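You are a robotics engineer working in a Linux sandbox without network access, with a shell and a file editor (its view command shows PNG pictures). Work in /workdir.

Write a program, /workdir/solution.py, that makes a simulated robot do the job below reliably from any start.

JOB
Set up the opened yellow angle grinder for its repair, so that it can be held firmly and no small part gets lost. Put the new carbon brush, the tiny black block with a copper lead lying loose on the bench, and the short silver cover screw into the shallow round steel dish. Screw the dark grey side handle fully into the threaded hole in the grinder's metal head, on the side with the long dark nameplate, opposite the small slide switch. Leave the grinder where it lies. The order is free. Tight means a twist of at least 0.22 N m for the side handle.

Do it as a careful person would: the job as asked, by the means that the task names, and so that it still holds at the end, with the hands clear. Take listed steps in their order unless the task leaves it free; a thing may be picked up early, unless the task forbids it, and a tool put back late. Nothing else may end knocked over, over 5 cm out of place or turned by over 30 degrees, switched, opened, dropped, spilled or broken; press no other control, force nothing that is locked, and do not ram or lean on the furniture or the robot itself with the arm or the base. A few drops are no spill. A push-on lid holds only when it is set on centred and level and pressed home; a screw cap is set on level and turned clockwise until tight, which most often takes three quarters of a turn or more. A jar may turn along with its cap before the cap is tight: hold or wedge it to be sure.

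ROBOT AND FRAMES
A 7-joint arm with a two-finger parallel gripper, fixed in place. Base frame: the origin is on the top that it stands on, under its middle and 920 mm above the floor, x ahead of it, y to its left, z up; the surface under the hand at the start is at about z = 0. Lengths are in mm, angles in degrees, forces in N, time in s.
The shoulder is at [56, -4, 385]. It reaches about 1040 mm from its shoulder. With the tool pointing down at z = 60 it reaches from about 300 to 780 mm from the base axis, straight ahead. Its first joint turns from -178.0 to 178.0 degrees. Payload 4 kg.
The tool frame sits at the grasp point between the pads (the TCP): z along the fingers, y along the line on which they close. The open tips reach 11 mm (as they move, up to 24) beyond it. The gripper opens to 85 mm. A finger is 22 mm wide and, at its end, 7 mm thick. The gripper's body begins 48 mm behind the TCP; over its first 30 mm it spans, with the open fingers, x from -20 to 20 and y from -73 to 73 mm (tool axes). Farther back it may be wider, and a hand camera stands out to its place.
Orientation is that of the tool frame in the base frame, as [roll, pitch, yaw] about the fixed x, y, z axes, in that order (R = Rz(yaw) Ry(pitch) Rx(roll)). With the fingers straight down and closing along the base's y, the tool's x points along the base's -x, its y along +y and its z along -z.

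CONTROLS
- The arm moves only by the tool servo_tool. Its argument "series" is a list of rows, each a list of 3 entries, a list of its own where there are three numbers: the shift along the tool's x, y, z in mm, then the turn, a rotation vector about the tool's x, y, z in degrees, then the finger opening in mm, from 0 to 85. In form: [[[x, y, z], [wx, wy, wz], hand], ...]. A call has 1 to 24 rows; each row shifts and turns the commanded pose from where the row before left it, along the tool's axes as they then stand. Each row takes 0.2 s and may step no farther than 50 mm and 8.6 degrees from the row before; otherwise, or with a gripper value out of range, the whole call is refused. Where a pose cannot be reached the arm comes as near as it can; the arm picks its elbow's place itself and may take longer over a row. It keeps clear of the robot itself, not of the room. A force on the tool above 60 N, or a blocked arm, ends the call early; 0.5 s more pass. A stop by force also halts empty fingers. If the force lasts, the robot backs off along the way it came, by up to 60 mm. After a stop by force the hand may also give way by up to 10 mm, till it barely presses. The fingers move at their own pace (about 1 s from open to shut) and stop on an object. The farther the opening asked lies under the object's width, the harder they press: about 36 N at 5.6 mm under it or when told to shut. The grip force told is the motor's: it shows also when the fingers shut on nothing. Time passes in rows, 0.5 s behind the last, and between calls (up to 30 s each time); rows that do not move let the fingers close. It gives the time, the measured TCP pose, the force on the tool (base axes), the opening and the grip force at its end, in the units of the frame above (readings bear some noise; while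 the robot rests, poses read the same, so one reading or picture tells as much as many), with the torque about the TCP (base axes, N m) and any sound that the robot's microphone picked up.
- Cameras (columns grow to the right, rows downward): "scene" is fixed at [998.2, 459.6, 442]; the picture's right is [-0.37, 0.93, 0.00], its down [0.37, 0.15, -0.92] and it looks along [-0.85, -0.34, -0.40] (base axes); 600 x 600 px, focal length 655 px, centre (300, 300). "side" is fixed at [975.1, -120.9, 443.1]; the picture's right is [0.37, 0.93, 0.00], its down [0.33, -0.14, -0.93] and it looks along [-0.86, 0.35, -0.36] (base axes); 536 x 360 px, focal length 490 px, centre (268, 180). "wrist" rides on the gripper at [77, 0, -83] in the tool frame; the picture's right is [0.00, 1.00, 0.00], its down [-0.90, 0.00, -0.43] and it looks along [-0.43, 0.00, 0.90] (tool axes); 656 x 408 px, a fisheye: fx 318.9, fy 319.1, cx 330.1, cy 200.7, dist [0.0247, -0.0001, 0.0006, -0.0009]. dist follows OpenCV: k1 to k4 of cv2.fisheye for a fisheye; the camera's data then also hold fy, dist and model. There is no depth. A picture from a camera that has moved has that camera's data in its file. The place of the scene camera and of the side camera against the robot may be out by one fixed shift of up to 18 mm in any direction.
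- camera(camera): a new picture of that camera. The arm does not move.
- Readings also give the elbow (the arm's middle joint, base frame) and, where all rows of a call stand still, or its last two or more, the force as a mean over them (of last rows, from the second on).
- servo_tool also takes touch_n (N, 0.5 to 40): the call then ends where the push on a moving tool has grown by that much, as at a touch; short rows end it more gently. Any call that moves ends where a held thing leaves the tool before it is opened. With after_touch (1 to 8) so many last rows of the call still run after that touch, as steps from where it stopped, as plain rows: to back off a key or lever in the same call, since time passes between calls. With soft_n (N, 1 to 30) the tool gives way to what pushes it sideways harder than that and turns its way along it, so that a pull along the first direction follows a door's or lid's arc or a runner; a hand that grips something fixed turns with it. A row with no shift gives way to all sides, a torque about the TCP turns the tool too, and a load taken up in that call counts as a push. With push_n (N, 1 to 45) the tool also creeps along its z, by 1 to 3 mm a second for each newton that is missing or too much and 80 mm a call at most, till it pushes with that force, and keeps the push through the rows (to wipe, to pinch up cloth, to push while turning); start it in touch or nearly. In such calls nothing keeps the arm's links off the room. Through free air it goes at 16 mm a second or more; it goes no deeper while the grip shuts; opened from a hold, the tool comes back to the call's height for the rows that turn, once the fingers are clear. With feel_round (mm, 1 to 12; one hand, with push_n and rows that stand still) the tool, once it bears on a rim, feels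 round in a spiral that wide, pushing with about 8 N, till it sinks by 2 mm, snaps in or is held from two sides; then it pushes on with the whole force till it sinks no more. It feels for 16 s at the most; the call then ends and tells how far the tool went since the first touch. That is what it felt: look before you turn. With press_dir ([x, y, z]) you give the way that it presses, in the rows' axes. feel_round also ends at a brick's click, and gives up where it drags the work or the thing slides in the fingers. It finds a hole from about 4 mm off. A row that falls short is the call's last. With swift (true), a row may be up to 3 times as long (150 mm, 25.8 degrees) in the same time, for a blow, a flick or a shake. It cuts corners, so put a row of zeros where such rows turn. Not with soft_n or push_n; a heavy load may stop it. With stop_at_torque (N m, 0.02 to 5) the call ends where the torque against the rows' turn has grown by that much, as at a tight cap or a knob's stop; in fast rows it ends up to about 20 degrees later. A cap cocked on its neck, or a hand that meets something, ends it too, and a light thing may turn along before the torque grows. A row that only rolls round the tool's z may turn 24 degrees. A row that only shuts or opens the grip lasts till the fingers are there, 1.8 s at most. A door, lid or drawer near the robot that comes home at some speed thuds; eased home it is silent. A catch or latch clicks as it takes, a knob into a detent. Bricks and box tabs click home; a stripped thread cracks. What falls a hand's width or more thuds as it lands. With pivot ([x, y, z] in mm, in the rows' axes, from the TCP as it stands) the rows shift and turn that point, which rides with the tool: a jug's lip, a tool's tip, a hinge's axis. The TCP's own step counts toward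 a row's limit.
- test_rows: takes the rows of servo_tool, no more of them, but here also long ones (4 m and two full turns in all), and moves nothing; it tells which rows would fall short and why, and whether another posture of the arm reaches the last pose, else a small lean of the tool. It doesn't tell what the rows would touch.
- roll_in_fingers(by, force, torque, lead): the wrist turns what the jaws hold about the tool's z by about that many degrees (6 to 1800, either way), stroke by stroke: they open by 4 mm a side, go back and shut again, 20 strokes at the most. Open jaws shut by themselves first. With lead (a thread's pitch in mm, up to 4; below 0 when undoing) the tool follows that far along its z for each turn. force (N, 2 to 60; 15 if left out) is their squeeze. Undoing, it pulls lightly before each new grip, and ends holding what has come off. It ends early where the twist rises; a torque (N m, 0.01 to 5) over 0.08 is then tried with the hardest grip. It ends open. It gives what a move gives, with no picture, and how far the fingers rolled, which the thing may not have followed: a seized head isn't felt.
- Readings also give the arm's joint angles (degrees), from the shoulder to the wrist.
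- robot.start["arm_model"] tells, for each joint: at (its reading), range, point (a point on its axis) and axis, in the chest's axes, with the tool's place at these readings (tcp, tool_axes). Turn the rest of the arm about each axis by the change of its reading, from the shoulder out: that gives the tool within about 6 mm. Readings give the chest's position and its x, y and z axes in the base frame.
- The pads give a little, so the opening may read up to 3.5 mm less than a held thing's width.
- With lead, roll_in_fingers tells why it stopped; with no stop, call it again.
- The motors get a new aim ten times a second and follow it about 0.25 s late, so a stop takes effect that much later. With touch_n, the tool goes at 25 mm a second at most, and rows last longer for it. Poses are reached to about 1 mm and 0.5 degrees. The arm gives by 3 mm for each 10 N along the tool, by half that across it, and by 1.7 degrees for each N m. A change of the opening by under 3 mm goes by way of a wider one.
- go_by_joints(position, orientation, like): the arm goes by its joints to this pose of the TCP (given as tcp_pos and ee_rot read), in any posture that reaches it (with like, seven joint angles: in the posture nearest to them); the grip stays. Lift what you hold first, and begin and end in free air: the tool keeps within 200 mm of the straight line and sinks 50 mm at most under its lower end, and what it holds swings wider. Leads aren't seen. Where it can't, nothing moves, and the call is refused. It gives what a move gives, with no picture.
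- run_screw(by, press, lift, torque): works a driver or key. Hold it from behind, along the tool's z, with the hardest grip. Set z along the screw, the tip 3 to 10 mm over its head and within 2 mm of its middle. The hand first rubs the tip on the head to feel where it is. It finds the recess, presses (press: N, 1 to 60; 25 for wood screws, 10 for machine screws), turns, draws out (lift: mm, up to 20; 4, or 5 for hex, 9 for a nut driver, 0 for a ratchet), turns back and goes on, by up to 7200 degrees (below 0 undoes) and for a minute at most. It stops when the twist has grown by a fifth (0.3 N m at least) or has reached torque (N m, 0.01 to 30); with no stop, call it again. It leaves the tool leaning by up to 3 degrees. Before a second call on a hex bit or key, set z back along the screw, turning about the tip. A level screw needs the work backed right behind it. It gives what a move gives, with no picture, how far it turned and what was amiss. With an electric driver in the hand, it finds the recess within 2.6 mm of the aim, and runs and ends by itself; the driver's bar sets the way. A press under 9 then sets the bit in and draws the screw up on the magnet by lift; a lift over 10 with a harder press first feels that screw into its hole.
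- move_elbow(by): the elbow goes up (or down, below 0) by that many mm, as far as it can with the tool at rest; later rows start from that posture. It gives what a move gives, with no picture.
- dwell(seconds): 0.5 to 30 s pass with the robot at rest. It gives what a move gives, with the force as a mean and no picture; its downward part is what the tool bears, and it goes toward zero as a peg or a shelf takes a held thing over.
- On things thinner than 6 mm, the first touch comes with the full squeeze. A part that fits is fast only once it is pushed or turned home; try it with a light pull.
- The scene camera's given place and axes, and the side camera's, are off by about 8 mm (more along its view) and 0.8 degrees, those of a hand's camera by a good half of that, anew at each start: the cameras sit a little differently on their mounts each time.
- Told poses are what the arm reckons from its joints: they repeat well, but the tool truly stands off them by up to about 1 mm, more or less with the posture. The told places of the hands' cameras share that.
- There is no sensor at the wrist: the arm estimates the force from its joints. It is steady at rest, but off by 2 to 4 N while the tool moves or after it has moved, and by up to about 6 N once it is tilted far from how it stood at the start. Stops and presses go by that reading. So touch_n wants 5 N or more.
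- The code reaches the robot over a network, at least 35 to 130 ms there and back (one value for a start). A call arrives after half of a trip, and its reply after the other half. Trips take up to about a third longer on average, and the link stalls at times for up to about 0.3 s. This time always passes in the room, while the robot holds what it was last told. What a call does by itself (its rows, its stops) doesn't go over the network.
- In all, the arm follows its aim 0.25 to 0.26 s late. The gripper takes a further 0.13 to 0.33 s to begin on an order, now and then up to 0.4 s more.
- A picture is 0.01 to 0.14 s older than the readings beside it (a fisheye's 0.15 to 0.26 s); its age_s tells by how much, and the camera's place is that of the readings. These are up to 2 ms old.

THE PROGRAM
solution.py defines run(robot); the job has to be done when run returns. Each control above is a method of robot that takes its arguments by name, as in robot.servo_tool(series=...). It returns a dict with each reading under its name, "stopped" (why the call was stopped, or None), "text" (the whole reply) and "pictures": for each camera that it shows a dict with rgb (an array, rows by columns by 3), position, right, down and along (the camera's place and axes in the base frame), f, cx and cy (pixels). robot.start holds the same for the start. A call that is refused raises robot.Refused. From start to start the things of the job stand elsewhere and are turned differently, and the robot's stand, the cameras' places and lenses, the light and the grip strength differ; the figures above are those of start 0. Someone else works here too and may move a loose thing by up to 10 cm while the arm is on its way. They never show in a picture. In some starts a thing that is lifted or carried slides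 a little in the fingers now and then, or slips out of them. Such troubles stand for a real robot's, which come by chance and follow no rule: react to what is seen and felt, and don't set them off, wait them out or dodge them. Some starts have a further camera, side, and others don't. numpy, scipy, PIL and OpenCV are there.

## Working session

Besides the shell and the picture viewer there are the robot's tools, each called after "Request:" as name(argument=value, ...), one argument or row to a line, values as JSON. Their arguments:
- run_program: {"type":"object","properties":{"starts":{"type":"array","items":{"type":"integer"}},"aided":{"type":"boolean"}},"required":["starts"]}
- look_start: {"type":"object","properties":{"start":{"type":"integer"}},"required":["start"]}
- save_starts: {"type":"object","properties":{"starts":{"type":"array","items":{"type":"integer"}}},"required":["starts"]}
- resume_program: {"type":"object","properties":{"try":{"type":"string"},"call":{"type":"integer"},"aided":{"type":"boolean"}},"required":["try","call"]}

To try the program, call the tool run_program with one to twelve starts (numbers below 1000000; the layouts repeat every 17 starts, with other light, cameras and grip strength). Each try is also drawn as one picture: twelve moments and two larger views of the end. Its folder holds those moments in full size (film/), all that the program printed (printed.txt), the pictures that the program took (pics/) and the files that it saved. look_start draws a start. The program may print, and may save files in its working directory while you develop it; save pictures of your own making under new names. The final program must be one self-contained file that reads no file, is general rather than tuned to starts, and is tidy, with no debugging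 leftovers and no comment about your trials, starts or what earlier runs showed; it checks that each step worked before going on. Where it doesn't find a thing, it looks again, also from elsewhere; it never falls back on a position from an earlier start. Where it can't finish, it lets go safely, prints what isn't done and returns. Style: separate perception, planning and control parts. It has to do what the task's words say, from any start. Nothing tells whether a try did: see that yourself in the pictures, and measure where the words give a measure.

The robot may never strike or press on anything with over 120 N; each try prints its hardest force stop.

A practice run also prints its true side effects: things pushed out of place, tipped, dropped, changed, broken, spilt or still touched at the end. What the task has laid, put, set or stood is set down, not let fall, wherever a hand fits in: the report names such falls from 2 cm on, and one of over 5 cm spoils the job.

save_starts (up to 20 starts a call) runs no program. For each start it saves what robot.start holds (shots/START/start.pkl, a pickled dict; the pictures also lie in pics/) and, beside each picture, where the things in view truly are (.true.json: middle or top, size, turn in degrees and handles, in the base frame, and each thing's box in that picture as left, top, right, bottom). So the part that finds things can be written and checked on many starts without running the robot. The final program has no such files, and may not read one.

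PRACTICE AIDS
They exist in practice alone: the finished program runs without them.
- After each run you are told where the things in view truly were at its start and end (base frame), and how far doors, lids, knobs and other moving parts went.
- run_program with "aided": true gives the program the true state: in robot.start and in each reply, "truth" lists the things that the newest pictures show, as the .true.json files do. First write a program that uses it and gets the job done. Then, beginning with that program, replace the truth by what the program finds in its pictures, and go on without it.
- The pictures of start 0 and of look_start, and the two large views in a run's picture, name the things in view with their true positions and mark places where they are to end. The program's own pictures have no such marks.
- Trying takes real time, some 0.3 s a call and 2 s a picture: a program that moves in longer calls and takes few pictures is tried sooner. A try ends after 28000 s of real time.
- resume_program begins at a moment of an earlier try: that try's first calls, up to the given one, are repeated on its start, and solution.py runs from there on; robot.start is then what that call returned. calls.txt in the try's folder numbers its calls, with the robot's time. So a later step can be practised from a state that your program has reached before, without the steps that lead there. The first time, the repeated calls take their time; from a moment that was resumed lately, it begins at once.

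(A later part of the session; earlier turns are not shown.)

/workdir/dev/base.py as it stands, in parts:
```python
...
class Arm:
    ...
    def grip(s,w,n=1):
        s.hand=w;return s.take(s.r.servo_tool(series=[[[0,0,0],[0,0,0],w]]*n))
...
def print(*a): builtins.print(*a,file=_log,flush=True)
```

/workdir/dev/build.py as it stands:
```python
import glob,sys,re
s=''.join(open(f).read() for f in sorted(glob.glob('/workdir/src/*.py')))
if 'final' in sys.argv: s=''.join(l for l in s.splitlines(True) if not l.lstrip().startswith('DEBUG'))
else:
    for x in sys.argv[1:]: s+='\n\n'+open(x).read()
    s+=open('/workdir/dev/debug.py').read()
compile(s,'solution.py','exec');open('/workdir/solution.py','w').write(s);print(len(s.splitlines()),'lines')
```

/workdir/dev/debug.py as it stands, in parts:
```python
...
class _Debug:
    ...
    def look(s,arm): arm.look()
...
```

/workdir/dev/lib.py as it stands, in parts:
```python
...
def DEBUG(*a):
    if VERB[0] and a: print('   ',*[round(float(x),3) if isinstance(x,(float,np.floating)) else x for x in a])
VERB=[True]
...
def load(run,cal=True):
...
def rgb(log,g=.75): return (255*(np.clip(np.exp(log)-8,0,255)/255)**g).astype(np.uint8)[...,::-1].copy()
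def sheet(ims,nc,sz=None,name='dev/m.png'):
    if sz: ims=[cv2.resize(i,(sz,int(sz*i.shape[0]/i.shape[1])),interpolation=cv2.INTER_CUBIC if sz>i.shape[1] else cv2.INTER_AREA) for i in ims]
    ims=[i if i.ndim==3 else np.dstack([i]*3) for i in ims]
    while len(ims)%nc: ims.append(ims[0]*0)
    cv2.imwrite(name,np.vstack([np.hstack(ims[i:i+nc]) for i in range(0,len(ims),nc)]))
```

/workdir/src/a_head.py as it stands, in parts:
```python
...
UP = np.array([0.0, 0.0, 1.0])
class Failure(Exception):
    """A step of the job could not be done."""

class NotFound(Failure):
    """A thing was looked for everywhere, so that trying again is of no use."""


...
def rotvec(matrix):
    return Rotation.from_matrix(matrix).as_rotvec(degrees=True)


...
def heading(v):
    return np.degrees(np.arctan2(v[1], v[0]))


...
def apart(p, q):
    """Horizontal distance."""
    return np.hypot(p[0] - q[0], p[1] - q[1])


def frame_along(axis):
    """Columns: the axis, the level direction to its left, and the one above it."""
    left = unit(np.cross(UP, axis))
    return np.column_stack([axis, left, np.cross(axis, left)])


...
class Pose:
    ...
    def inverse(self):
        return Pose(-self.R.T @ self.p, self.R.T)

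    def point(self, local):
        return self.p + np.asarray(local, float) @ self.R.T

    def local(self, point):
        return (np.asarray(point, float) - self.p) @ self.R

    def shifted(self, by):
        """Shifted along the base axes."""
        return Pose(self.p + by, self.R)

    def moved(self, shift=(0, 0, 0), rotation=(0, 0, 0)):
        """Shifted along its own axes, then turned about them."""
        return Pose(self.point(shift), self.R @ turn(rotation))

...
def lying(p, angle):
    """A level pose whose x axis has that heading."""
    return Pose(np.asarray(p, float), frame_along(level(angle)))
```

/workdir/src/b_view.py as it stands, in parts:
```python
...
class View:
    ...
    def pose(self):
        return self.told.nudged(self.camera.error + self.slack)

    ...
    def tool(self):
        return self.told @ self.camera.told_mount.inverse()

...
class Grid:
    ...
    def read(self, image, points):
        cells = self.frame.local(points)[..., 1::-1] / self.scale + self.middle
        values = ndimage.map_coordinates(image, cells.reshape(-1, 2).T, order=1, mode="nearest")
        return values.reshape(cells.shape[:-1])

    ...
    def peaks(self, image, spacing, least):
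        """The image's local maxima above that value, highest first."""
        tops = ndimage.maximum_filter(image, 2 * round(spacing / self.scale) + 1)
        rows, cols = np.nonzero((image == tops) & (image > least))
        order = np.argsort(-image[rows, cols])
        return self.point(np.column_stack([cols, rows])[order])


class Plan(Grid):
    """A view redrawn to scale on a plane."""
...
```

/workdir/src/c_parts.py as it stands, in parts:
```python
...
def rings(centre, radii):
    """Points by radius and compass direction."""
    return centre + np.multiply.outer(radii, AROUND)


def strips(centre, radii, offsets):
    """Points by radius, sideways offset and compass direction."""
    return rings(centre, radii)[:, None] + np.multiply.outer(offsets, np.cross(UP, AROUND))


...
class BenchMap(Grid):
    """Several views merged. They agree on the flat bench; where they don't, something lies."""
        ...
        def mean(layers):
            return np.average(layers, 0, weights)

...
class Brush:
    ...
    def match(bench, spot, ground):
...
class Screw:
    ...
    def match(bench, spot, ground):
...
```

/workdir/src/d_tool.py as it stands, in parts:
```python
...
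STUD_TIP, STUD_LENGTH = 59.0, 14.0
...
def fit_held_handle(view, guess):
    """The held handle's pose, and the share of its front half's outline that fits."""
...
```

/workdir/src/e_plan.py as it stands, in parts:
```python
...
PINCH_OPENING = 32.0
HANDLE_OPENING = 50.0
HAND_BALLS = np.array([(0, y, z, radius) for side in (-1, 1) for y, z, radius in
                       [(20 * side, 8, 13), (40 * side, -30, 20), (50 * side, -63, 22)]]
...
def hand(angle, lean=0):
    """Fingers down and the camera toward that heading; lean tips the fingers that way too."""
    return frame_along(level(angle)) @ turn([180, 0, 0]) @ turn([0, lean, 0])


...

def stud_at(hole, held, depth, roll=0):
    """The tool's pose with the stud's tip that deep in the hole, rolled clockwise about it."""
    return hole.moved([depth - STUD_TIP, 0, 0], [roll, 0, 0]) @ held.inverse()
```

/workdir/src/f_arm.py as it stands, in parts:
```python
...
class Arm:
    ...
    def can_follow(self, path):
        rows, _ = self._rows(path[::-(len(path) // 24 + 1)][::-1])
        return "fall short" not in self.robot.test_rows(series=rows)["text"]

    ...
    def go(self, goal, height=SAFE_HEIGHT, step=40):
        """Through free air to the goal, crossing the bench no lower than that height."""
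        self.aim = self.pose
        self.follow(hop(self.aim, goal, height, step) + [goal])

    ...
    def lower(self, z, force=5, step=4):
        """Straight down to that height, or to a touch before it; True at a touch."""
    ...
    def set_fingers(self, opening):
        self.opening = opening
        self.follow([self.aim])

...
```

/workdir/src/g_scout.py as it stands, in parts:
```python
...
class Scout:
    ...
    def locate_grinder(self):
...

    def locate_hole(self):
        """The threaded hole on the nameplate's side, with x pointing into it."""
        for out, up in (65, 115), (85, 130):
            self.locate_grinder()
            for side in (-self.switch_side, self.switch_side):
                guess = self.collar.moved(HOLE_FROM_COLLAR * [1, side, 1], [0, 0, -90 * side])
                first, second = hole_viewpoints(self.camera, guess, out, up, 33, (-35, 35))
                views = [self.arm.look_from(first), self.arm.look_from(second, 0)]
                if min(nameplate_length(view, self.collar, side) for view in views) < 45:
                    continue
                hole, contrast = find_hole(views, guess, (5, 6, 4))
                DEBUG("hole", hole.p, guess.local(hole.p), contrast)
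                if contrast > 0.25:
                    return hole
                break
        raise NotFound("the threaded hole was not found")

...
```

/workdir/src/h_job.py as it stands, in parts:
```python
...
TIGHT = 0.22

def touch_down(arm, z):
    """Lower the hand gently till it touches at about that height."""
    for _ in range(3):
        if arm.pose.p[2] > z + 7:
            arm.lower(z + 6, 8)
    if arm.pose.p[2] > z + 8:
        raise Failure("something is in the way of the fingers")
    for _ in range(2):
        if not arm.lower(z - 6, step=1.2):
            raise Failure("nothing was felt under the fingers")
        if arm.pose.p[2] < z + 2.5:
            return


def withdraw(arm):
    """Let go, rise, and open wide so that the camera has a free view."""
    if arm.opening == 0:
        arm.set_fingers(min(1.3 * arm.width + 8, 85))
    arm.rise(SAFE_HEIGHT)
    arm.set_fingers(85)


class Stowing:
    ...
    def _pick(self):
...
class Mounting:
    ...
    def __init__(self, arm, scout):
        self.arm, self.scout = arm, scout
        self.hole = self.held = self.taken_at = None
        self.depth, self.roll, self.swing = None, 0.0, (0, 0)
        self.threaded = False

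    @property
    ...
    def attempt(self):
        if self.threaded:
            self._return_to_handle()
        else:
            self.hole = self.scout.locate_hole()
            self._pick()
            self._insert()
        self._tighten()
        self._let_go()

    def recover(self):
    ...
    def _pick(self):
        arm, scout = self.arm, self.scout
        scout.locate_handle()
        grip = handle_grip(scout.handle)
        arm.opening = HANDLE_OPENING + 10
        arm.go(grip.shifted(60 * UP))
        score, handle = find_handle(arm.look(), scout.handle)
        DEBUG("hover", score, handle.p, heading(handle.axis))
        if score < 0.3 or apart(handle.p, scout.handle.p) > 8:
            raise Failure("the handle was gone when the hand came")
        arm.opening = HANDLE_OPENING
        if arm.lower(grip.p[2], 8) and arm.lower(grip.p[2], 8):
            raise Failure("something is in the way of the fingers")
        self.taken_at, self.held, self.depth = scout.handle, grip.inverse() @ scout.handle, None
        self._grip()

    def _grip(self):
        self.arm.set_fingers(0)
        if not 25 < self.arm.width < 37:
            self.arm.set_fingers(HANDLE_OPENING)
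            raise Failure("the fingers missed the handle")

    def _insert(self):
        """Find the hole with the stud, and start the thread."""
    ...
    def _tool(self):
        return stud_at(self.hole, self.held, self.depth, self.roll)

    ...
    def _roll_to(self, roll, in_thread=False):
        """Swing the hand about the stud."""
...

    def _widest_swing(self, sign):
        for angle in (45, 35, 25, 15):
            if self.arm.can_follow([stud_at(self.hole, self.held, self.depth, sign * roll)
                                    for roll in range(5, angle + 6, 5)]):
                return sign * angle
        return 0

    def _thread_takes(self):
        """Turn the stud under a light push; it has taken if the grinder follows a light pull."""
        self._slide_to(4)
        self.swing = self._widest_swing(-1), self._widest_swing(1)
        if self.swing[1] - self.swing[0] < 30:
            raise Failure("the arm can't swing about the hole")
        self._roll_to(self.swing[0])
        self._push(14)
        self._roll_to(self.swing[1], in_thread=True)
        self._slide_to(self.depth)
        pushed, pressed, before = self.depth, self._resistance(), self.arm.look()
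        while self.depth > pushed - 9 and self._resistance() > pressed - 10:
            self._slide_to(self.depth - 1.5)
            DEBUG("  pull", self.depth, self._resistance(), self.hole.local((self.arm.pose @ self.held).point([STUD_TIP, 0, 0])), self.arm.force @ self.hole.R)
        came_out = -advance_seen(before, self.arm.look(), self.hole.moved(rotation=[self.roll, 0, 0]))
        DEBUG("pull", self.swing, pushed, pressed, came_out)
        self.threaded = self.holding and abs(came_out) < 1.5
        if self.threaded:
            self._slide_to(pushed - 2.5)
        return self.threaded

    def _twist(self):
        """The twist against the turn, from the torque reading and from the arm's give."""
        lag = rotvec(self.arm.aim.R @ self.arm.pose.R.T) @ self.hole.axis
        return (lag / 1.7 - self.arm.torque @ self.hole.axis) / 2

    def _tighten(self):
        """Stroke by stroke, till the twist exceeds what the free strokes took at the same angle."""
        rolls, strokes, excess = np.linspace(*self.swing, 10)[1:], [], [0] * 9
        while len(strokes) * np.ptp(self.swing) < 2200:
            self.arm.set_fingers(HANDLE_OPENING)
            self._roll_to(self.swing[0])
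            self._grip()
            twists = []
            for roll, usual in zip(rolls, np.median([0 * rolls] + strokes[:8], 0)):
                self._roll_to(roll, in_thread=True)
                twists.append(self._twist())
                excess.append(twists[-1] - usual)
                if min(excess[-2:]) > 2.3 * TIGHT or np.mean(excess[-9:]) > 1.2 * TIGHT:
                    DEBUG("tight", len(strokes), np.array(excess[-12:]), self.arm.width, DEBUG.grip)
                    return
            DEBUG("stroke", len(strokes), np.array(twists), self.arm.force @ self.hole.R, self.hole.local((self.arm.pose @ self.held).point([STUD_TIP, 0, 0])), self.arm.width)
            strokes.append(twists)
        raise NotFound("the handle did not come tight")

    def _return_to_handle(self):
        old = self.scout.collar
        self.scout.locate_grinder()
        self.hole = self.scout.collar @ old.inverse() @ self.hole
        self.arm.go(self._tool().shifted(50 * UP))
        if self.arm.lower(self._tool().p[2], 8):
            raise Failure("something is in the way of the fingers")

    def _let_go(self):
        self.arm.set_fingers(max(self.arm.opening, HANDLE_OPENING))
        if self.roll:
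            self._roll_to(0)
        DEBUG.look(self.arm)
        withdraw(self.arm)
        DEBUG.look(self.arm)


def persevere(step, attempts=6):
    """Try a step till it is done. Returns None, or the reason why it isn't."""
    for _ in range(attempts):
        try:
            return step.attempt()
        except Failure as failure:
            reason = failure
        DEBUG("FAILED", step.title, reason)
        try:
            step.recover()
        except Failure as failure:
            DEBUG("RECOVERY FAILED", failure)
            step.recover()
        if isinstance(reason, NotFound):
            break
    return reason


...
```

Request:
run_program(
  starts=[2,5,6,7,9,10],
  aided=true,
)

```text
start 2: the program ran to its end; ended at 465 s after 299 calls; force stops 0; side effects: none; picture: runs/014_start2/film.png
truly, at the start (base frame, mm): new carbon brush middle [544.0, 309.0, 3.0], turned 45.0 degrees; steel parts dish middle [175.0, 352.0, 21.0], turned -3.0 degrees; cover screw middle [513.0, 237.0, 3.0], turned 45.0 degrees; side handle thread middle [475.0, -21.0, 58.0], turned 45.0 degrees; pin spanner middle [406.0, 361.0, 5.0], turned 51.0 degrees; brush box flap middle [336.0, 194.0, 16.0], turned to -0.0 degrees (shut 0.0, open 130.0); carbon brush box middle [336.0, 194.0, 8.0], turned 59.0 degrees; grinder switch middle [505.0, 102.0, 43.0], slid to -0.0 (shut 0.0, open 12.0); grinder plug middle [579.0, 423.0, 14.0], turned 65.0 degrees; upper brush spring middle [571.0, 123.0, 53.0], turned to 0.0 degrees (shut 0.0, open 80.0); side handle middle [340.0, 98.0, 21.0], turned 45.0 degrees; worn carbon brush middle [577.0, 126.0, 45.0], turned 45.0 degrees; spindle lock button middle [476.0, 9.0, 82.0], slid to -0.0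 (shut 0.0, open 4.0); angle grinder middle [521.0, 70.0, 39.0], turned 135.0 degrees; diagonal pliers middle [658.0, 338.0, 9.0], turned 36.0 degrees; diagonal pliers handle middle [685.0, 324.0, 9.0], turned to 0.0 degrees (shut 0.0, open 32.0)
truly, at the end (base frame, mm): new carbon brush middle [158.0, 369.0, 17.0], turned 159.0 degrees; steel parts dish middle [175.0, 352.0, 21.0], turned -3.0 degrees; side handle thread middle [477.0, -24.0, 58.0], turned 46.0 degrees; side handle middle [513.0, -58.0, 57.0], turned -133.0 degrees; spindle lock button middle [478.0, 6.0, 82.0], slid to -0.0 (shut 0.0, open 4.0); guard clamp lever middle [440.0, -46.0, 34.0], turned to -0.0 degrees (shut 0.0, open 70.0); angle grinder middle [522.0, 68.0, 39.0], turned 136.0 degrees; worn grinding disc middle [442.0, -15.0, 18.0], turned 46.0 degrees; disc guard middle [455.0, 13.0, 20.0], turned to 0.0 degrees (shut -40.0, open 40.0); grinder switch middle [506.0, 100.0, 44.0], slid to -0.0 (shut 0.0, open 12.0); upper brush spring middle [572.0, 121.0, 53.0], turned to 0.0 degrees (shut 0.0, open 80.0); solder spool middle [353.0, -129.0, 18.0], turned 45.0 degrees; worn carbon brush middle [577.0, 125.0, 45.0], turned 46.0 degrees; tape lock slider middle [294.0, -60.0, 18.0], slid to 0.0 (shut 0.0, open 6.0); tape hook middle [282.0, -67.0, 17.0], slid to -0.0 (shut 0.0, open 48.0); tape measure middle [271.0, -33.0, 17.0], turned 48.0 degrees
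truly, parts that move: brush box flap turns from 0 (shut) to 130 (open) degrees: -0 at the start, -0 to -0 on the way, -0 at the end; grinder switch slides from 0 (shut) to 12 (open) mm: -0 at the start, -0 to -0 on the way, -0 at the end; upper brush spring turns from 0 (shut) to 80 (open) degrees: 0 at the start, 0 to 0 on the way, 0 at the end; spindle lock button slides from 0 (shut) to 4 (open) mm: -0 at the start, -0 to -0 on the way, -0 at the end; diagonal pliers handle turns from 0 (shut) to 32 (open) degrees: 0 at the start, 0 to 0 on the way, 0 at the end; disc guard turns from -40 (shut) to 40 (open) degrees: -0 at the start, -0 to -0 on the way, 0 at the end; guard clamp lever turns from 0 (shut) to 70 (open) degrees: -0 at the start, -0 to -0 on the way, -0 at the end; spare switch rocker turns from -10 (shut) to 10 (open) degrees: -10 at the start, -10 to -10 on the way, -10 at the end
Done: putting the carbon brush into the dish.
Done: putting the cover screw into the dish.
Done: screwing in the side handle.

start 5: the program ran to its end; ended at 457 s after 303 calls; force stops 0; side effects: none; picture: runs/014_start5/film.png
truly, at the start (base frame, mm): new carbon brush middle [544.0, 309.0, 3.0], turned 45.0 degrees; steel parts dish middle [170.0, 327.0, 21.0], turned 164.0 degrees; cover screw middle [513.0, 237.0, 3.0], turned 45.0 degrees; side handle thread middle [475.0, -21.0, 58.0], turned 45.0 degrees; spindle lock button middle [476.0, 9.0, 82.0], slid to -0.0 (shut 0.0, open 4.0); guard clamp lever middle [439.0, -44.0, 35.0], turned to -0.0 degrees (shut 0.0, open 70.0); solder spool middle [353.0, -129.0, 18.0], turned 45.0 degrees; worn grinding disc middle [440.0, -13.0, 18.0], turned 45.0 degrees; angle grinder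 middle [521.0, 70.0, 39.0], turned 135.0 degrees; disc guard middle [454.0, 15.0, 20.0], turned to -0.0 degrees (shut -40.0, open 40.0); tape lock slider middle [294.0, -60.0, 18.0], slid to 0.0 (shut 0.0, open 6.0); tape hook middle [282.0, -67.0, 17.0], slid to -0.0 (shut 0.0, open 48.0); soldering gun middle [146.0, -226.0, 16.0], turned 32.0 degrees
truly, at the end (base frame, mm): new carbon brush middle [154.0, 346.0, 17.0], turned 159.0 degrees; steel parts dish middle [170.0, 327.0, 21.0], turned 164.0 degrees; side handle thread middle [476.0, -23.0, 58.0], turned 45.0 degrees; side handle middle [511.0, -58.0, 57.0], turned -135.0 degrees; spindle lock button middle [478.0, 8.0, 82.0], slid to -0.0 (shut 0.0, open 4.0); guard clamp lever middle [438.0, -44.0, 34.0], turned to -0.0 degrees (shut 0.0, open 70.0); angle grinder middle [522.0, 68.0, 39.0], turned 135.0 degrees; worn grinding disc middle [440.0, -13.0, 18.0], turned 45.0 degrees; disc guard middle [454.0, 15.0, 20.0], turned to -0.0 degrees (shut -40.0, open 40.0); grinder switch middle [507.0, 101.0, 44.0], slid to -0.0 (shut 0.0, open 12.0); upper brush spring middle [573.0, 121.0, 53.0], turned to 0.0 degrees (shut 0.0, open 80.0); solder spool middle [353.0, -129.0, 18.0], turned 45.0 degrees; worn carbon brush middle [579.0, 124.0, 45.0], turned 45.0 degrees; tape lock slider middle [294.0, -60.0, 18.0], slid to 0.0 (shut 0.0, open 6.0); tape hook middle [282.0, -67.0, 17.0], slid to -0.0 (shut 0.0, open 48.0); tape measure middle [271.0, -33.0, 17.0], turned 48.0 degrees
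truly, parts that move: spindle lock button slides from 0 (shut) to 4 (open) mm: -0 at the start, -0 to -0 on the way, -0 at the end; guard clamp lever turns from 0 (shut) to 70 (open) degrees: -0 at the start, -0 to -0 on the way, -0 at the end; disc guard turns from -40 (shut) to 40 (open) degrees: -0 at the start, -0 to -0 on the way, -0 at the end; tape lock slider slides from 0 (shut) to 6 (open) mm: 0 at the start, 0 to 0 on the way, 0 at the end; tape hook slides from 0 (shut) to 48 (open) mm: -0 at the start, -0 to -0 on the way, -0 at the end; soldering gun trigger slides from 0 (shut) to 6 (open) mm: -0 at the start, -0 to -0 on the way, -0 at the end; vice jaw slides from 0 (shut) to 80 (open) mm: 0 at the start, 0 to 0 on the way, 0 at the end; vice screw bar turns from 0 (shut) to 200 (open) degrees: 0 at the start, 0 to 0 on the way, 0 at the end
Done: putting the carbon brush into the dish.
Done: putting the cover screw into the dish.
Done: screwing in the side handle.

start 6: the program ran to its end; ended at 449 s after 306 calls; force stops 0; side effects: none; picture: runs/014_start6/film.png
truly, at the start (base frame, mm): new carbon brush middle [544.0, 309.0, 3.0], turned 45.0 degrees; steel parts dish middle [139.0, 296.0, 21.0], turned -151.0 degrees; cover screw middle [513.0, 237.0, 3.0], turned 45.0 degrees; side handle thread middle [475.0, -21.0, 58.0], turned 45.0 degrees; pin spanner middle [406.0, 361.0, 5.0], turned 51.0 degrees; brush box flap middle [336.0, 194.0, 16.0], turned to -0.0 degrees (shut 0.0, open 130.0); carbon brush box middle [336.0, 194.0, 8.0], turned 59.0 degrees; flat screwdriver middle [230.0, 147.0, 10.0], turned -115.0 degrees; side handle middle [340.0, 98.0, 21.0], turned 45.0 degrees; spare switch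 middle [258.0, 39.0, 7.0], turned 55.0 degrees; grinder plug middle [579.0, 423.0, 14.0], turned 65.0 degrees
truly, at the end (base frame, mm): new carbon brush middle [121.0, 311.0, 17.0], turned 163.0 degrees; steel parts dish middle [139.0, 296.0, 21.0], turned -151.0 degrees; cover screw middle [162.0, 297.0, 17.0], turned 161.0 degrees; side handle thread middle [477.0, -24.0, 58.0], turned 46.0 degrees; side handle middle [513.0, -59.0, 57.0], turned -134.0 degrees; spindle lock button middle [478.0, 6.0, 82.0], slid to -0.0 (shut 0.0, open 4.0); guard clamp lever middle [440.0, -46.0, 34.0], turned to -0.0 degrees (shut 0.0, open 70.0); angle grinder middle [522.0, 67.0, 39.0], turned 135.0 degrees; worn grinding disc middle [441.0, -15.0, 18.0], turned 46.0 degrees; disc guard middle [455.0, 13.0, 20.0], turned to 0.0 degrees (shut -40.0, open 40.0); grinder switch middle [506.0, 100.0, 44.0], slid to -0.0 (shut 0.0, open 12.0); upper brush spring middle [572.0, 120.0, 53.0], turned to 0.0 degrees (shut 0.0, open 80.0); solder spool middle [353.0, -129.0, 18.0], turned 45.0 degrees; worn carbon brush middle [578.0, 124.0, 45.0], turned 46.0 degrees; tape lock slider middle [294.0, -60.0, 18.0], slid to 0.0 (shut 0.0, open 6.0); tape hook middle [282.0, -67.0, 17.0], slid to -0.0 (shut 0.0, open 48.0)
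truly, parts that move: brush box flap turns from 0 (shut) to 130 (open) degrees: -0 at the start, -0 to -0 on the way, -0 at the end; grinder switch slides from 0 (shut) to 12 (open) mm: -0 at the start, -0 to -0 on the way, -0 at the end; spindle lock button slides from 0 (shut) to 4 (open) mm: -0 at the start, -0 to -0 on the way, -0 at the end; upper brush spring turns from 0 (shut) to 80 (open) degrees: 0 at the start, 0 to 0 on the way, 0 at the end; disc guard turns from -40 (shut) to 40 (open) degrees: -0 at the start, -0 to -0 on the way, 0 at the end; guard clamp lever turns from 0 (shut) to 70 (open) degrees: -0 at the start, -0 to -0 on the way, -0 at the end; spare switch rocker turns from -10 (shut) to 10 (open) degrees: -10 at the start, -10 to -10 on the way, -10 at the end; tape lock slider slides from 0 (shut) to 6 (open) mm: 0 at the start, 0 to 0 on the way, 0 at the end
Done: putting the carbon brush into the dish.
Done: putting the cover screw into the dish.
Done: screwing in the side handle.

start 7: the program ran to its end; ended at 417 s after 280 calls; force stops 0; side effects: none; picture: runs/014_start7/film.png
truly, at the start (base frame, mm): new carbon brush middle [544.0, 309.0, 3.0], turned 45.0 degrees; steel parts dish middle [126.0, 274.0, 21.0], turned 29.0 degrees; cover screw middle [513.0, 237.0, 3.0], turned 45.0 degrees; side handle thread middle [475.0, -21.0, 58.0], turned 45.0 degrees; pin spanner middle [406.0, 361.0, 5.0], turned 51.0 degrees; brush box flap middle [336.0, 194.0, 16.0], turned to -0.0 degrees (shut 0.0, open 130.0); carbon brush box middle [336.0, 194.0, 8.0], turned 59.0 degrees; side handle middle [340.0, 98.0, 21.0], turned 45.0 degrees; flat screwdriver middle [230.0, 147.0, 10.0], turned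 -115.0 degrees; grinder plug middle [579.0, 423.0, 14.0], turned 65.0 degrees; grinder switch middle [505.0, 102.0, 43.0], slid to -0.0 (shut 0.0, open 12.0); spare switch middle [258.0, 39.0, 7.0], turned 55.0 degrees; upper brush spring middle [571.0, 123.0, 53.0], turned to 0.0 degrees (shut 0.0, open 80.0); spare switch rocker middle [267.0, 32.0, 7.0], turned to -10.0 degrees (shut -10.0, open 10.0); worn carbon brush middle [577.0, 126.0, 45.0], turned 45.0 degrees; angle grinder middle [521.0, 70.0, 39.0], turned 135.0 degrees
truly, at the end (base frame, mm): new carbon brush middle [109.0, 292.0, 17.0], turned 162.0 degrees; steel parts dish middle [126.0, 274.0, 21.0], turned 29.0 degrees; side handle middle [513.0, -57.0, 57.0], turned -133.0 degrees; spindle lock button middle [478.0, 8.0, 82.0], slid to -0.0 (shut 0.0, open 4.0); guard clamp lever middle [440.0, -45.0, 34.0], turned to -0.0 degrees (shut 0.0, open 70.0); angle grinder middle [521.0, 69.0, 39.0], turned 136.0 degrees; worn grinding disc middle [441.0, -13.0, 18.0], turned 46.0 degrees; disc guard middle [454.0, 15.0, 20.0], turned to 0.0 degrees (shut -40.0, open 40.0); grinder switch middle [505.0, 102.0, 44.0], slid to -0.0 (shut 0.0, open 12.0); upper brush spring middle [571.0, 123.0, 53.0], turned to 0.0 degrees (shut 0.0, open 80.0); solder spool middle [353.0, -129.0, 18.0], turned 45.0 degrees; worn carbon brush middle [577.0, 127.0, 45.0], turned 46.0 degrees; tape lock slider middle [294.0, -60.0, 18.0], slid to 0.0 (shut 0.0, open 6.0); tape hook middle [282.0, -67.0, 17.0], slid to -0.0 (shut 0.0, open 48.0); tape measure middle [271.0, -33.0, 17.0], turned 48.0 degrees; solder offcut middle [279.0, -117.0, 1.0], turned 45.0 degrees
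truly, parts that move: brush box flap turns from 0 (shut) to 130 (open) degrees: -0 at the start, -0 to -0 on the way, -0 at the end; grinder switch slides from 0 (shut) to 12 (open) mm: -0 at the start, -0 to -0 on the way, -0 at the end; upper brush spring turns from 0 (shut) to 80 (open) degrees: 0 at the start, 0 to 0 on the way, 0 at the end; spare switch rocker turns from -10 (shut) to 10 (open) degrees: -10 at the start, -10 to -10 on the way, -10 at the end; spindle lock button slides from 0 (shut) to 4 (open) mm: -0 at the start, -0 to -0 on the way, -0 at the end; disc guard turns from -40 (shut) to 40 (open) degrees: -0 at the start, -0 to -0 on the way, 0 at the end; guard clamp lever turns from 0 (shut) to 70 (open) degrees: -0 at the start, -0 to -0 on the way, -0 at the end; tape lock slider slides from 0 (shut) to 6 (open) mm: 0 at the start, 0 to 0 on the way, 0 at the end
Done: putting the carbon brush into the dish.
Done: putting the cover screw into the dish.
Done: screwing in the side handle.

start 9: the program ran to its end; ended at 424 s after 277 calls; force stops 0; side effects: none; picture: runs/014_start9/film.png
truly, at the start (base frame, mm): new carbon brush middle [544.0, 309.0, 3.0], turned 45.0 degrees; steel parts dish middle [195.0, 373.0, 21.0], turned -73.0 degrees; cover screw middle [513.0, 237.0, 3.0], turned 45.0 degrees; upper brush spring middle [571.0, 123.0, 53.0], turned to 0.0 degrees (shut 0.0, open 80.0); worn carbon brush middle [577.0, 126.0, 45.0], turned 45.0 degrees; grinder switch middle [505.0, 102.0, 43.0], slid to -0.0 (shut 0.0, open 12.0); angle grinder middle [521.0, 70.0, 39.0], turned 135.0 degrees; spindle lock button middle [476.0, 9.0, 82.0], slid to -0.0 (shut 0.0, open 4.0); pin spanner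 middle [406.0, 361.0, 5.0], turned 51.0 degrees; brush box flap middle [336.0, 194.0, 16.0], turned to -0.0 degrees (shut 0.0, open 130.0); grinder plug middle [579.0, 423.0, 14.0], turned 65.0 degrees; diagonal pliers middle [658.0, 338.0, 9.0], turned 35.0 degrees; carbon brush box middle [336.0, 194.0, 8.0], turned 59.0 degrees; diagonal pliers handle middle [685.0, 323.0, 9.0], turned to 0.0 degrees (shut 0.0, open 32.0); cross-head screwdriver middle [703.0, 234.0, 8.0], turned 69.0 degrees; side handle middle [340.0, 98.0, 21.0], turned 45.0 degrees
truly, at the end (base frame, mm): new carbon brush middle [178.0, 395.0, 17.0], turned 135.0 degrees; steel parts dish middle [195.0, 373.0, 21.0], turned -73.0 degrees; side handle thread middle [478.0, -23.0, 58.0], turned 46.0 degrees; side handle middle [513.0, -58.0, 57.0], turned -134.0 degrees; spindle lock button middle [479.0, 7.0, 82.0], slid to -0.0 (shut 0.0, open 4.0); guard clamp lever middle [440.0, -45.0, 34.0], turned to -0.0 degrees (shut 0.0, open 70.0); angle grinder middle [522.0, 69.0, 39.0], turned 136.0 degrees; worn grinding disc middle [442.0, -13.0, 18.0], turned 46.0 degrees; disc guard middle [455.0, 14.0, 20.0], turned to 0.0 degrees (shut -40.0, open 40.0); grinder switch middle [506.0, 101.0, 44.0], slid to -0.0 (shut 0.0, open 12.0); upper brush spring middle [572.0, 122.0, 53.0], turned to 0.0 degrees (shut 0.0, open 80.0); solder spool middle [353.0, -129.0, 18.0], turned 45.0 degrees; worn carbon brush middle [578.0, 126.0, 45.0], turned 46.0 degrees; tape lock slider middle [294.0, -60.0, 18.0], slid to 0.0 (shut 0.0, open 6.0); tape hook middle [282.0, -67.0, 17.0], slid to -0.0 (shut 0.0, open 48.0); tape measure middle [271.0, -33.0, 17.0], turned 48.0 degrees
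truly, parts that move: upper brush spring turns from 0 (shut) to 80 (open) degrees: 0 at the start, 0 to 0 on the way, 0 at the end; grinder switch slides from 0 (shut) to 12 (open) mm: -0 at the start, -0 to -0 on the way, -0 at the end; spindle lock button slides from 0 (shut) to 4 (open) mm: -0 at the start, -0 to -0 on the way, -0 at the end; brush box flap turns from 0 (shut) to 130 (open) degrees: -0 at the start, -0 to -0 on the way, -0 at the end; diagonal pliers handle turns from 0 (shut) to 32 (open) degrees: 0 at the start, 0 to 0 on the way, 0 at the end; disc guard turns from -40 (shut) to 40 (open) degrees: -0 at the start, -0 to -0 on the way, 0 at the end; guard clamp lever turns from 0 (shut) to 70 (open) degrees: -0 at the start, -0 to -0 on the way, -0 at the end; spare switch rocker turns from -10 (shut) to 10 (open) degrees: -10 at the start, -10 to -10 on the way, -10 at the end
Done: putting the carbon brush into the dish.
Done: putting the cover screw into the dish.
Done: screwing in the side handle.

start 10: the program ran to its end; ended at 422 s after 278 calls; force stops 0; side effects: none; picture: runs/014_start10/film.png
truly, at the start (base frame, mm): new carbon brush middle [580.0, 344.0, 3.0], turned 45.0 degrees; steel parts dish middle [164.0, 345.0, 21.0], turned -148.0 degrees; cover screw middle [548.0, 272.0, 3.0], turned 45.0 degrees; side handle thread middle [511.0, 14.0, 58.0], turned 45.0 degrees; brush box flap middle [371.0, 230.0, 16.0], turned to -0.0 degrees (shut 0.0, open 130.0); pin spanner middle [441.0, 397.0, 5.0], turned 51.0 degrees; carbon brush box middle [371.0, 230.0, 8.0], turned 59.0 degrees; grinder switch middle [540.0, 138.0, 43.0], slid to -0.0 (shut 0.0, open 12.0); side handle middle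 [376.0, 133.0, 21.0], turned 45.0 degrees; upper brush spring middle [606.0, 158.0, 53.0], turned to 0.0 degrees (shut 0.0, open 80.0); worn carbon brush middle [612.0, 162.0, 45.0], turned 45.0 degrees; spindle lock button middle [512.0, 44.0, 82.0], slid to -0.0 (shut 0.0, open 4.0); grinder plug middle [614.0, 458.0, 14.0], turned 65.0 degrees; angle grinder middle [556.0, 105.0, 39.0], turned 135.0 degrees; flat screwdriver middle [266.0, 183.0, 10.0], turned -115.0 degrees; diagonal pliers middle [693.0, 373.0, 9.0], turned 35.0 degrees
truly, at the end (base frame, mm): new carbon brush middle [147.0, 362.0, 17.0], turned 156.0 degrees; steel parts dish middle [164.0, 345.0, 21.0], turned -148.0 degrees; cover screw middle [186.0, 346.0, 17.0], turned 166.0 degrees; side handle thread middle [513.0, 12.0, 58.0], turned 46.0 degrees; side handle middle [548.0, -22.0, 57.0], turned -133.0 degrees; spindle lock button middle [514.0, 42.0, 82.0], slid to -0.0 (shut 0.0, open 4.0); guard clamp lever middle [475.0, -10.0, 34.0], turned to -0.0 degrees (shut 0.0, open 70.0); angle grinder middle [557.0, 104.0, 39.0], turned 136.0 degrees; worn grinding disc middle [477.0, 21.0, 18.0], turned 46.0 degrees; disc guard middle [490.0, 49.0, 20.0], turned to 0.0 degrees (shut -40.0, open 40.0); grinder switch middle [541.0, 136.0, 44.0], slid to -0.0 (shut 0.0, open 12.0); upper brush spring middle [607.0, 158.0, 53.0], turned to 0.0 degrees (shut 0.0, open 80.0); solder spool middle [389.0, -94.0, 18.0], turned 45.0 degrees; worn carbon brush middle [612.0, 161.0, 45.0], turned 46.0 degrees; tape lock slider middle [330.0, -25.0, 18.0], slid to 0.0 (shut 0.0, open 6.0); tape hook middle [317.0, -32.0, 17.0], slid to -0.0 (shut 0.0, open 48.0)
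truly, parts that move: brush box flap turns from 0 (shut) to 130 (open) degrees: -0 at the start, -0 to -0 on the way, -0 at the end; grinder switch slides from 0 (shut) to 12 (open) mm: -0 at the start, -0 to -0 on the way, -0 at the end; upper brush spring turns from 0 (shut) to 80 (open) degrees: 0 at the start, 0 to 0 on the way, 0 at the end; spindle lock button slides from 0 (shut) to 4 (open) mm: -0 at the start, -0 to -0 on the way, -0 at the end; spare switch rocker turns from -10 (shut) to 10 (open) degrees: -10 at the start, -10 to -10 on the way, -10 at the end; disc guard turns from -40 (shut) to 40 (open) degrees: -0 at the start, -0 to -0 on the way, 0 at the end; guard clamp lever turns from 0 (shut) to 70 (open) degrees: -0 at the start, -0 to -0 on the way, -0 at the end; tape lock slider slides from 0 (shut) to 6 (open) mm: 0 at the start, 0 to 0 on the way, 0 at the end
Done: putting the carbon brush into the dish.
Done: putting the cover screw into the dish.
Done: screwing in the side handle.
```

```bash
cd /workdir
cat > dev/summ.py <<'E'
import sys,glob,re,numpy as np
def nums(l): return [float(x) for x in re.findall(r'-?\d+\.?\d*',l.split('] ',1)[1])]
for r in sorted(sum([glob.glob(f'runs/{a}*') for a in sys.argv[1:]],[])):
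    try: L=open(r+'/log.txt').read().splitlines()
    except OSError: continue
    def g(k): return [nums(l) for l in L if re.match(r'\[[^\]]*\] '+k,l)]
    def parts(k):
        v=sorted([(round(x[3]*x[4],2),int(x[0]),int(x[1])) for x in g(k+r' \[')],reverse=True);return [v[0][0]]+v[1:2] if v else v
    print(r[5:],'cal',[x[7] for x in g('calib')],'br',*parts('carbon brush'),'sc',*parts('cover screw'),'dish',min([x[0] for x in g('dish')],default=0),min([x[0] for x in g('overdish')],default=0),
      'shp',[x[2::3][:3] for x in g('sharp')][-1:],'h',min([x[0] for x in g('handle')],default=0),[x[0] for x in g('hover')],'hole',[x[-1] for x in g('hole')],'held',[(x[0],round(x[-1])) for x in g('held')],'pull',[x[-1] for x in g('pull')],
      'tight',[(int(x[0]),round(float(np.mean(x[8:13])),2),x[-1]) for x in g('tight')],L[-1][:12])
    for l in L:
        if re.search('FAIL|>>|Error',l) or 'TRUTH' in l and not re.search(r'grinder|side handle \[5.*, 5\d\.0\]|, 17\.0\]',l): print('      ',l[:170])
E
python3 dev/summ.py 014; grep -h -E "tight" runs/014*/log.txt
```

```text
014_start10 cal [0.12] br 0.4 sc 1.0 (0.51, 193, 268) dish 0.6 0.48 shp [[5.96, 5.13, 0.84]] h 0.78 [0.73] hole [0.74] held [(0.87, 0)] pull [-0.0] tight [(11, 0.39, 34.6)] [278 422s #3
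014_start2 cal [0.15] br 1.0 (0.08, 505, -62) sc 1.0 (0.41, 384, -28) dish 0.63 0.57 shp [[4.78, 4.69, 0.73]] h 0.77 [0.73] hole [0.6] held [(0.83, 1), (0.81, 0)] pull [-0.0] tight [(11, 0.42, 34.6)] [299 465s #4
014_start5 cal [0.15] br 1.0 (0.09, 384, 30) sc 1.0 (0.83, 385, -30) dish 0.63 0.54 shp [[6.12, 4.25, 1.03]] h 0.78 [0.75] hole [0.69] held [(0.85, 1), (0.89, 1)] pull [-0.0] tight [(11, 0.33, 20.6)] [303 457s #4
014_start6 cal [0.17] br 1.0 sc 1.0 (0.21, 384, -29) dish 0.66 0.54 shp [[7.26, 6.62, 1.04]] h 0.77 [0.73] hole [0.71] held [(0.88, 0), (0.88, 1)] pull [-0.0] tight [(11, 0.31, 21.3)] [306 449s #4
014_start7 cal [0.11] br 1.0 (0.06, 506, -61) sc 1.0 (0.24, 384, -28) dish 0.6 0.56 shp [[6.13, 5.62, 0.74]] h 0.78 [0.73] hole [0.6] held [(0.88, 1)] pull [-0.0] tight [(11, 0.4, 37.2)] [280 417s #4
014_start9 cal [0.13] br 1.0 sc 1.0 (0.04, 449, -65) dish 0.69 0.55 shp [[2.84, 2.32, 0.72]] h 0.78 [0.72] hole [0.61] held [(0.88, 5)] pull [-0.0] tight [(11, 0.34, 36.2)] [277 424s #3
[272 416s #37] tight 11 [-0.03  0.14  0.12 -0.05 -0.16  0.06  0.02  0.14  0.21  0.33  0.63  0.63] 31.5 34.6
[293 460s #40] tight 11 [-0.03 -0.02 -0.14  0.01 -0.02  0.23  0.28  0.52  0.33  0.41  0.39  0.47] 31.6 34.6
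[297 451s #41] tight 11 [-0.06  0.12  0.14  0.33  0.25  0.19  0.14  0.19  0.35  0.38  0.36  0.37] 31.6 20.6
[300 444s #41] tight 11 [-0.13 -0.13 -0.09  0.02  0.27  0.32  0.21  0.3   0.31  0.27  0.33  0.36] 31.6 21.3
[274 411s #38] tight 11 [-0.03  0.08  0.1   0.01 -0.09  0.03 -0.08  0.17  0.18  0.4   0.62  0.61] 31.5 37.2
[271 418s #37] tight 11 [ 0.04  0.01  0.2  -0.   -0.04 -0.05 -0.08 -0.04  0.26  0.24  0.67  0.58] 31.5 36.2
```

```bash
cd /workdir && cat > dev/t_roll.py <<'E'
exec(open('dev/lib.py').read())
h0=Pose(np.zeros(3),hand(0,12)).inverse()@lying([5,0,-6],0)
ims=[]
for r in sys.argv[1:]:
    S,c=load('runs/'+r)
    v=[s for s in S if s['tag']=='_aim'][-1]['v'];P,q=fit_held_handle(v,v.tool@h0);r0=rotvec(frame_along(P.axis).T@P.R)[0];h=v.tool.inverse()@Pose(P.p,frame_along(P.axis))
    v=S[-2]['v'];out=[]
    for g in(25,50):
        P=(v.tool@h).moved(rotation=[g,0,0])
        for _ in range(2): P,q=fit_held_handle(v,P)
        out.append((round(rotvec(frame_along(P.axis).T@P.R)[0]-r0,1),round(q,2)))
    print(r,round(r0,1),np.array(out).ravel());ims.append(rgb(v.log,.5)[100:260,230:430])
os.system('rm -f dev/m.png');sheet(ims,3,500)
E
python3 dev/t_roll.py 014_start10 014_start7 014_start9 014_start2 014_start5 014_start6
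```

```text
014_start10 -2.8 [34.2   0.36 31.9   0.34]
014_start7 -7.4 [45.4   0.51 45.6   0.52]
014_start9 -5.9 [45.3   0.73 44.9   0.73]
014_start2 -2.2 [44.4   0.69 44.7   0.69]
014_start5 -7.0 [36.2   0.58 34.6   0.54]
014_start6 -5.6 [37.    0.62 37.1   0.65]
```

View /workdir/dev/m.png

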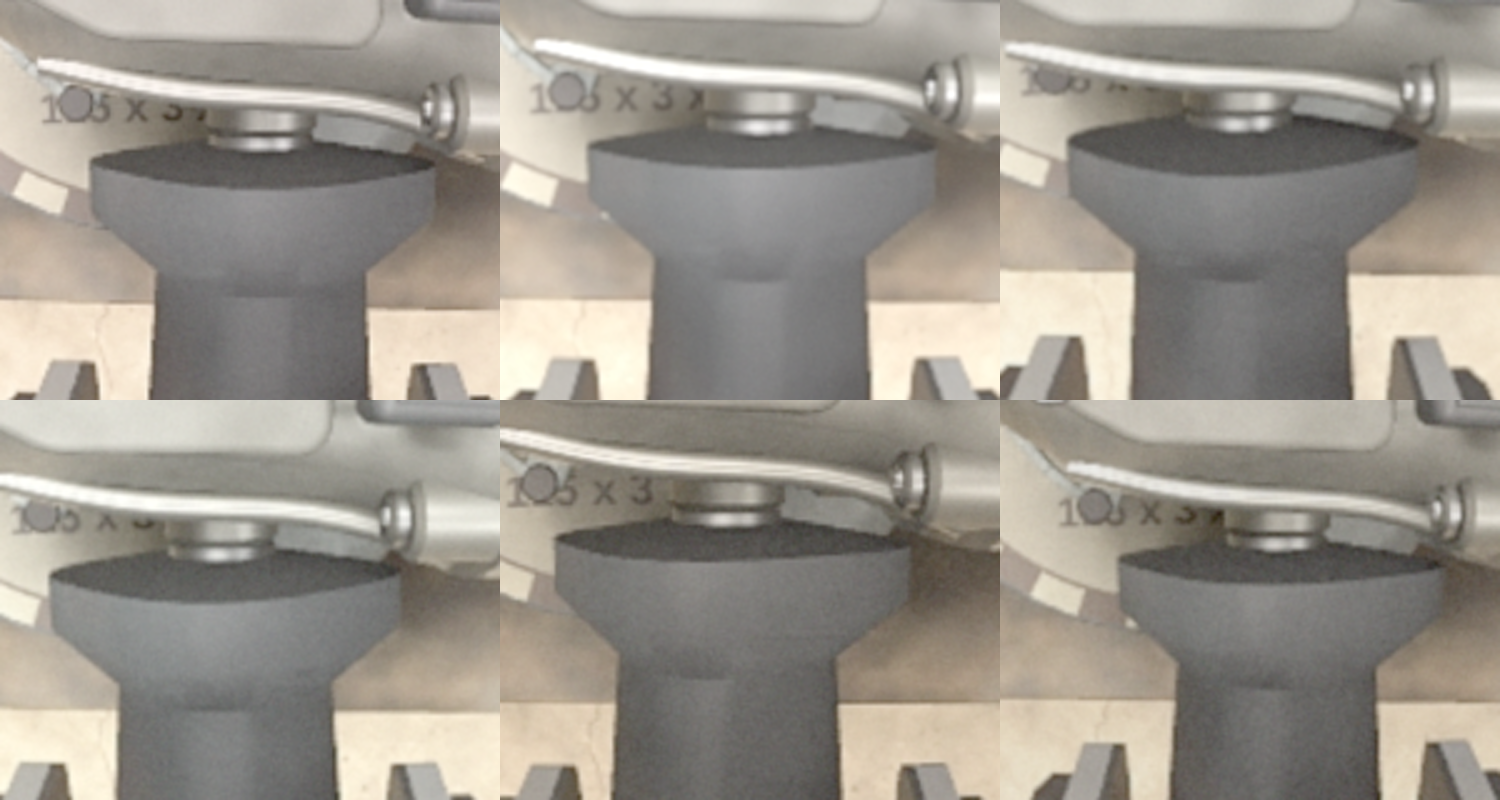

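```bash
cd /workdir
python3 - <<'E'
s=open('src/e_plan.py').read()
s=s.replace('''def stud_at(''','''def knob_grip():
    """In the handle's frame, a grip across its wide end, where the pads have most leverage."""
    return Pose(np.array([-52.0, 0, 2]), hand(0))


def stud_at(''').replace("HANDLE_OPENING = 50.0\n","BARREL_OPENING, KNOB_OPENING = 50.0, 62.0\n")
open('src/e_plan.py','w').write(s)
s=open('src/h_job.py').read()
a=s.index("    def _tighten");b=s.index("def persevere")
s=s[:a]+'''    def _tighten(self):
        """Stroke by stroke, till the twist exceeds what the free strokes took at the same angle."""
        self.swing = self._widest_swing()
        rolls, strokes, excess = np.linspace(*self.swing, 10)[1:], [], [0] * 9
        while len(strokes) * np.ptp(self.swing) < 1800:
            self.arm.set_fingers(KNOB_OPENING)
            self._roll_to(self.swing[0])
            self._grip(36, 48)
            twists = []
            for roll, usual in zip(rolls, np.median([0 * rolls] + strokes[:8], 0)):
                self._roll_to(roll, in_thread=True)
                twists.append(self._twist())
                excess.append(twists[-1] - usual)
                self.run_in += (rolls[1] - rolls[0]) * (excess[-1] < TIGHT)
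                if min(excess[-2:]) > 2.2 * TIGHT or np.mean(excess[-9:]) > 1.3 * TIGHT:
                    DEBUG("tight", len(strokes), np.array(excess[-12:]), self.run_in, self.arm.width, DEBUG.grip)
                    return
            DEBUG("stroke", len(strokes), np.array(twists), self.arm.force @ self.hole.R, self.hole.local((self.arm.pose @ self.held).point([STUD_TIP, 0, 0])), self.arm.width)
            strokes.append(twists)
        raise Hopeless("the handle did not come tight")

    def _move_to_knob(self):
        self.held = knob_grip().inverse()
        self.arm.go(self._tool().shifted(50 * UP), self.arm.pose.p[2])
        self.arm.opening = KNOB_OPENING
        reach_down(self.arm, self._tool().p[2])

    def _let_go(self):
        self.arm.set_fingers(max(self.arm.opening, KNOB_OPENING))
        if self.roll:
            self._roll_to(0)
        DEBUG.look(self.arm)
        withdraw(self.arm)


'''+s[b:]
s=s.replace('''        if self.threaded:
            self._return_to_handle()
        else:
            self.hole = self.scout.locate_hole()
            self._pick()
            self._insert()
        self._tighten()
        self._let_go()
''','''        if not self.threaded:
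            self.hole = self.scout.locate_hole()
            self._pick()
            self._insert()
            self._let_go()
        self.hole = self.scout.follow_grinder(self.hole)
        self._move_to_knob()
        self._tighten()
        self._let_go()
        if self.run_in < 720:
            raise Failure("the handle went stiff before it was fully in")
''').replace("        self.threaded = False\n","        self.threaded, self.run_in = False, 0.0\n")
s=s.replace('''    def _grip(self):
        self.arm.set_fingers(0)
        if not 25 < self.arm.width < 37:
            self.arm.set_fingers(HANDLE_OPENING)
''','''    def _grip(self, least, most):
        self.arm.set_fingers(0)
        if not least < self.arm.width < most:
            self.arm.set_fingers(KNOB_OPENING)
''').replace("None\n        self._grip()","None\n        self._grip(25, 37)").replace("HANDLE_OPENING + 10","KNOB_OPENING").replace('''        arm.opening = HANDLE_OPENING
        if arm.lower(grip.p[2], 8) and arm.lower(grip.p[2], 8):
            raise Failure("something is in the way of the fingers")
''','''        arm.opening = BARREL_OPENING
        reach_down(arm, grip.p[2])
''')
a=s.index("    def _widest_swing");b=s.index("    def _thread_takes")
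s=s[:a]+'''    def _widest_swing(self):
        def limit(sign):
            for angle in (45, 35, 25, 15):
                if self.arm.can_follow([stud_at(self.hole, self.held, self.depth, sign * roll)
                                        for roll in range(5, angle + 6, 5)]):
                    return sign * angle
            return 0

        swing = limit(-1), limit(1)
        if np.ptp(swing) < 30:
            raise Failure("the arm can't swing about the hole")
        return swing

'''+s[b:]
s=s.replace('''        self.swing = self._widest_swing(-1), self._widest_swing(1)
        if self.swing[1] - self.swing[0] < 30:
            raise Failure("the arm can't swing about the hole")
''','''        self.swing = self._widest_swing()
''')
a=s.index("def touch_down");b=s.index("    for _ in range(2):\n        if not arm.lower")
s=s[:a]+'''def reach_down(arm, z):
    """Lower the hand to that height through what should be free air."""
    for _ in range(3):
        if not arm.lower(z, 8):
            return
    raise Failure("something is in the way of the fingers")


def touch_down(arm, z):
    """Lower the hand gently till it touches at about that height."""
    reach_down(arm, z + 7)
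'''+s[b:]
s=s.replace("isinstance(reason, NotFound)","isinstance(reason, Hopeless)")
open('src/h_job.py','w').write(s)
s=open('src/g_scout.py').read().replace("NotFound","Hopeless")
s=s.replace('''    def locate_hole(self):''','''    def follow_grinder(self, pose):
        """Where a pose that is fixed to the grinder has got to since the last look."""
        before = self.collar
        self.locate_grinder()
        DEBUG("follow", before.local(self.collar.p), heading(self.collar.axis) - heading(before.axis))
        return self.collar @ before.inverse() @ pose

    def locate_hole(self):''')
open('src/g_scout.py','w').write(s)
s=open('src/a_head.py').read().replace("class NotFound","class Hopeless").replace("A thing was looked for everywhere, so that trying again is of no use.","All means were used up, so that trying again is of no use.")
open('src/a_head.py','w').write(s)
E
python3 dev/build.py
cat > dev/t_brush.py <<'E'
exec(open('dev/lib.py').read())
VERB[0]=False
ims=[]
for r in sorted(sum([glob.glob(f'runs/{a}*') for a in sys.argv[1:]],[])):
    S,c=load(r);V=[s['v'] for s in S[:9] if s['tag'] in('_survey','_circle')]
    T={};[T.update({k:v for k,v in s['T'].items() if k not in T}) for s in S]
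    b=np.array(T['new carbon brush']['centre']);B=BenchMap(V,b,50)
    for spot in B.peaks(B.relief*B.covered,8,.05):
        if apart(spot,b)>15: continue
        relief = B.read(B.relief, rings(spot, np.arange(0, 30, 2)));around, stalk = np.percentile(relief[10:13], 75), relief.min(0).max();ground = np.median(B.read(B.warmth, rings(spot, [16, 20, 24])))
        co=lambda radii: ground - B.read(B.warmth, strips(spot, radii, [-2, 0, 2])).mean((0, 1))
        bl,be=co([11,13,15]),co([22,24,26])
        print(r[5:],(spot-b)[:2],'rel,around,stalk,ground,tab,block,beyond',np.array([relief[0,0],around/relief[0,0],stalk/relief[0,0],ground,B.read(B.warmth, rings(spot, [0, 1, 2, 3])).max() - ground,bl.max(),np.minimum(bl,be).max()]))
    ims.append(rgb(Plan(V[5],lying(b,0),50,.4).log))
os.system('rm -f dev/m.png');sheet(ims,6)
E
python3 dev/t_brush.py 012 013_start3 014
```

```text
1472 lines
012_start1 [11.2  0.7] rel,around,stalk,ground,tab,block,beyond [0.18 0.05 0.06 0.01 0.38 0.2  0.05]
012_start14 [13.3  1.4] rel,around,stalk,ground,tab,block,beyond [0.19 0.07 0.09 0.01 0.21 0.16 0.05]
013_start3 [11.2  0. ] rel,around,stalk,ground,tab,block,beyond [ 0.2   0.07  0.07 -0.    0.28  0.2   0.06]
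014_start10 [11.2  0. ] rel,around,stalk,ground,tab,block,beyond [0.21 0.05 0.09 0.01 0.16 0.19 0.05]
014_start2 [11.2 -0.7] rel,around,stalk,ground,tab,block,beyond [0.18 0.05 0.07 0.   0.3  0.21 0.05]
014_start5 [10.5  0. ] rel,around,stalk,ground,tab,block,beyond [0.21 0.06 0.07 0.01 0.35 0.21 0.05]
014_start6 [10.5  0. ] rel,around,stalk,ground,tab,block,beyond [0.2  0.06 0.06 0.01 0.25 0.22 0.06]
014_start7 [11.2  0. ] rel,around,stalk,ground,tab,block,beyond [0.19 0.04 0.06 0.   0.26 0.21 0.05]
014_start9 [10.5  0. ] rel,around,stalk,ground,tab,block,beyond [0.18 0.05 0.06 0.   0.26 0.22 0.06]
```

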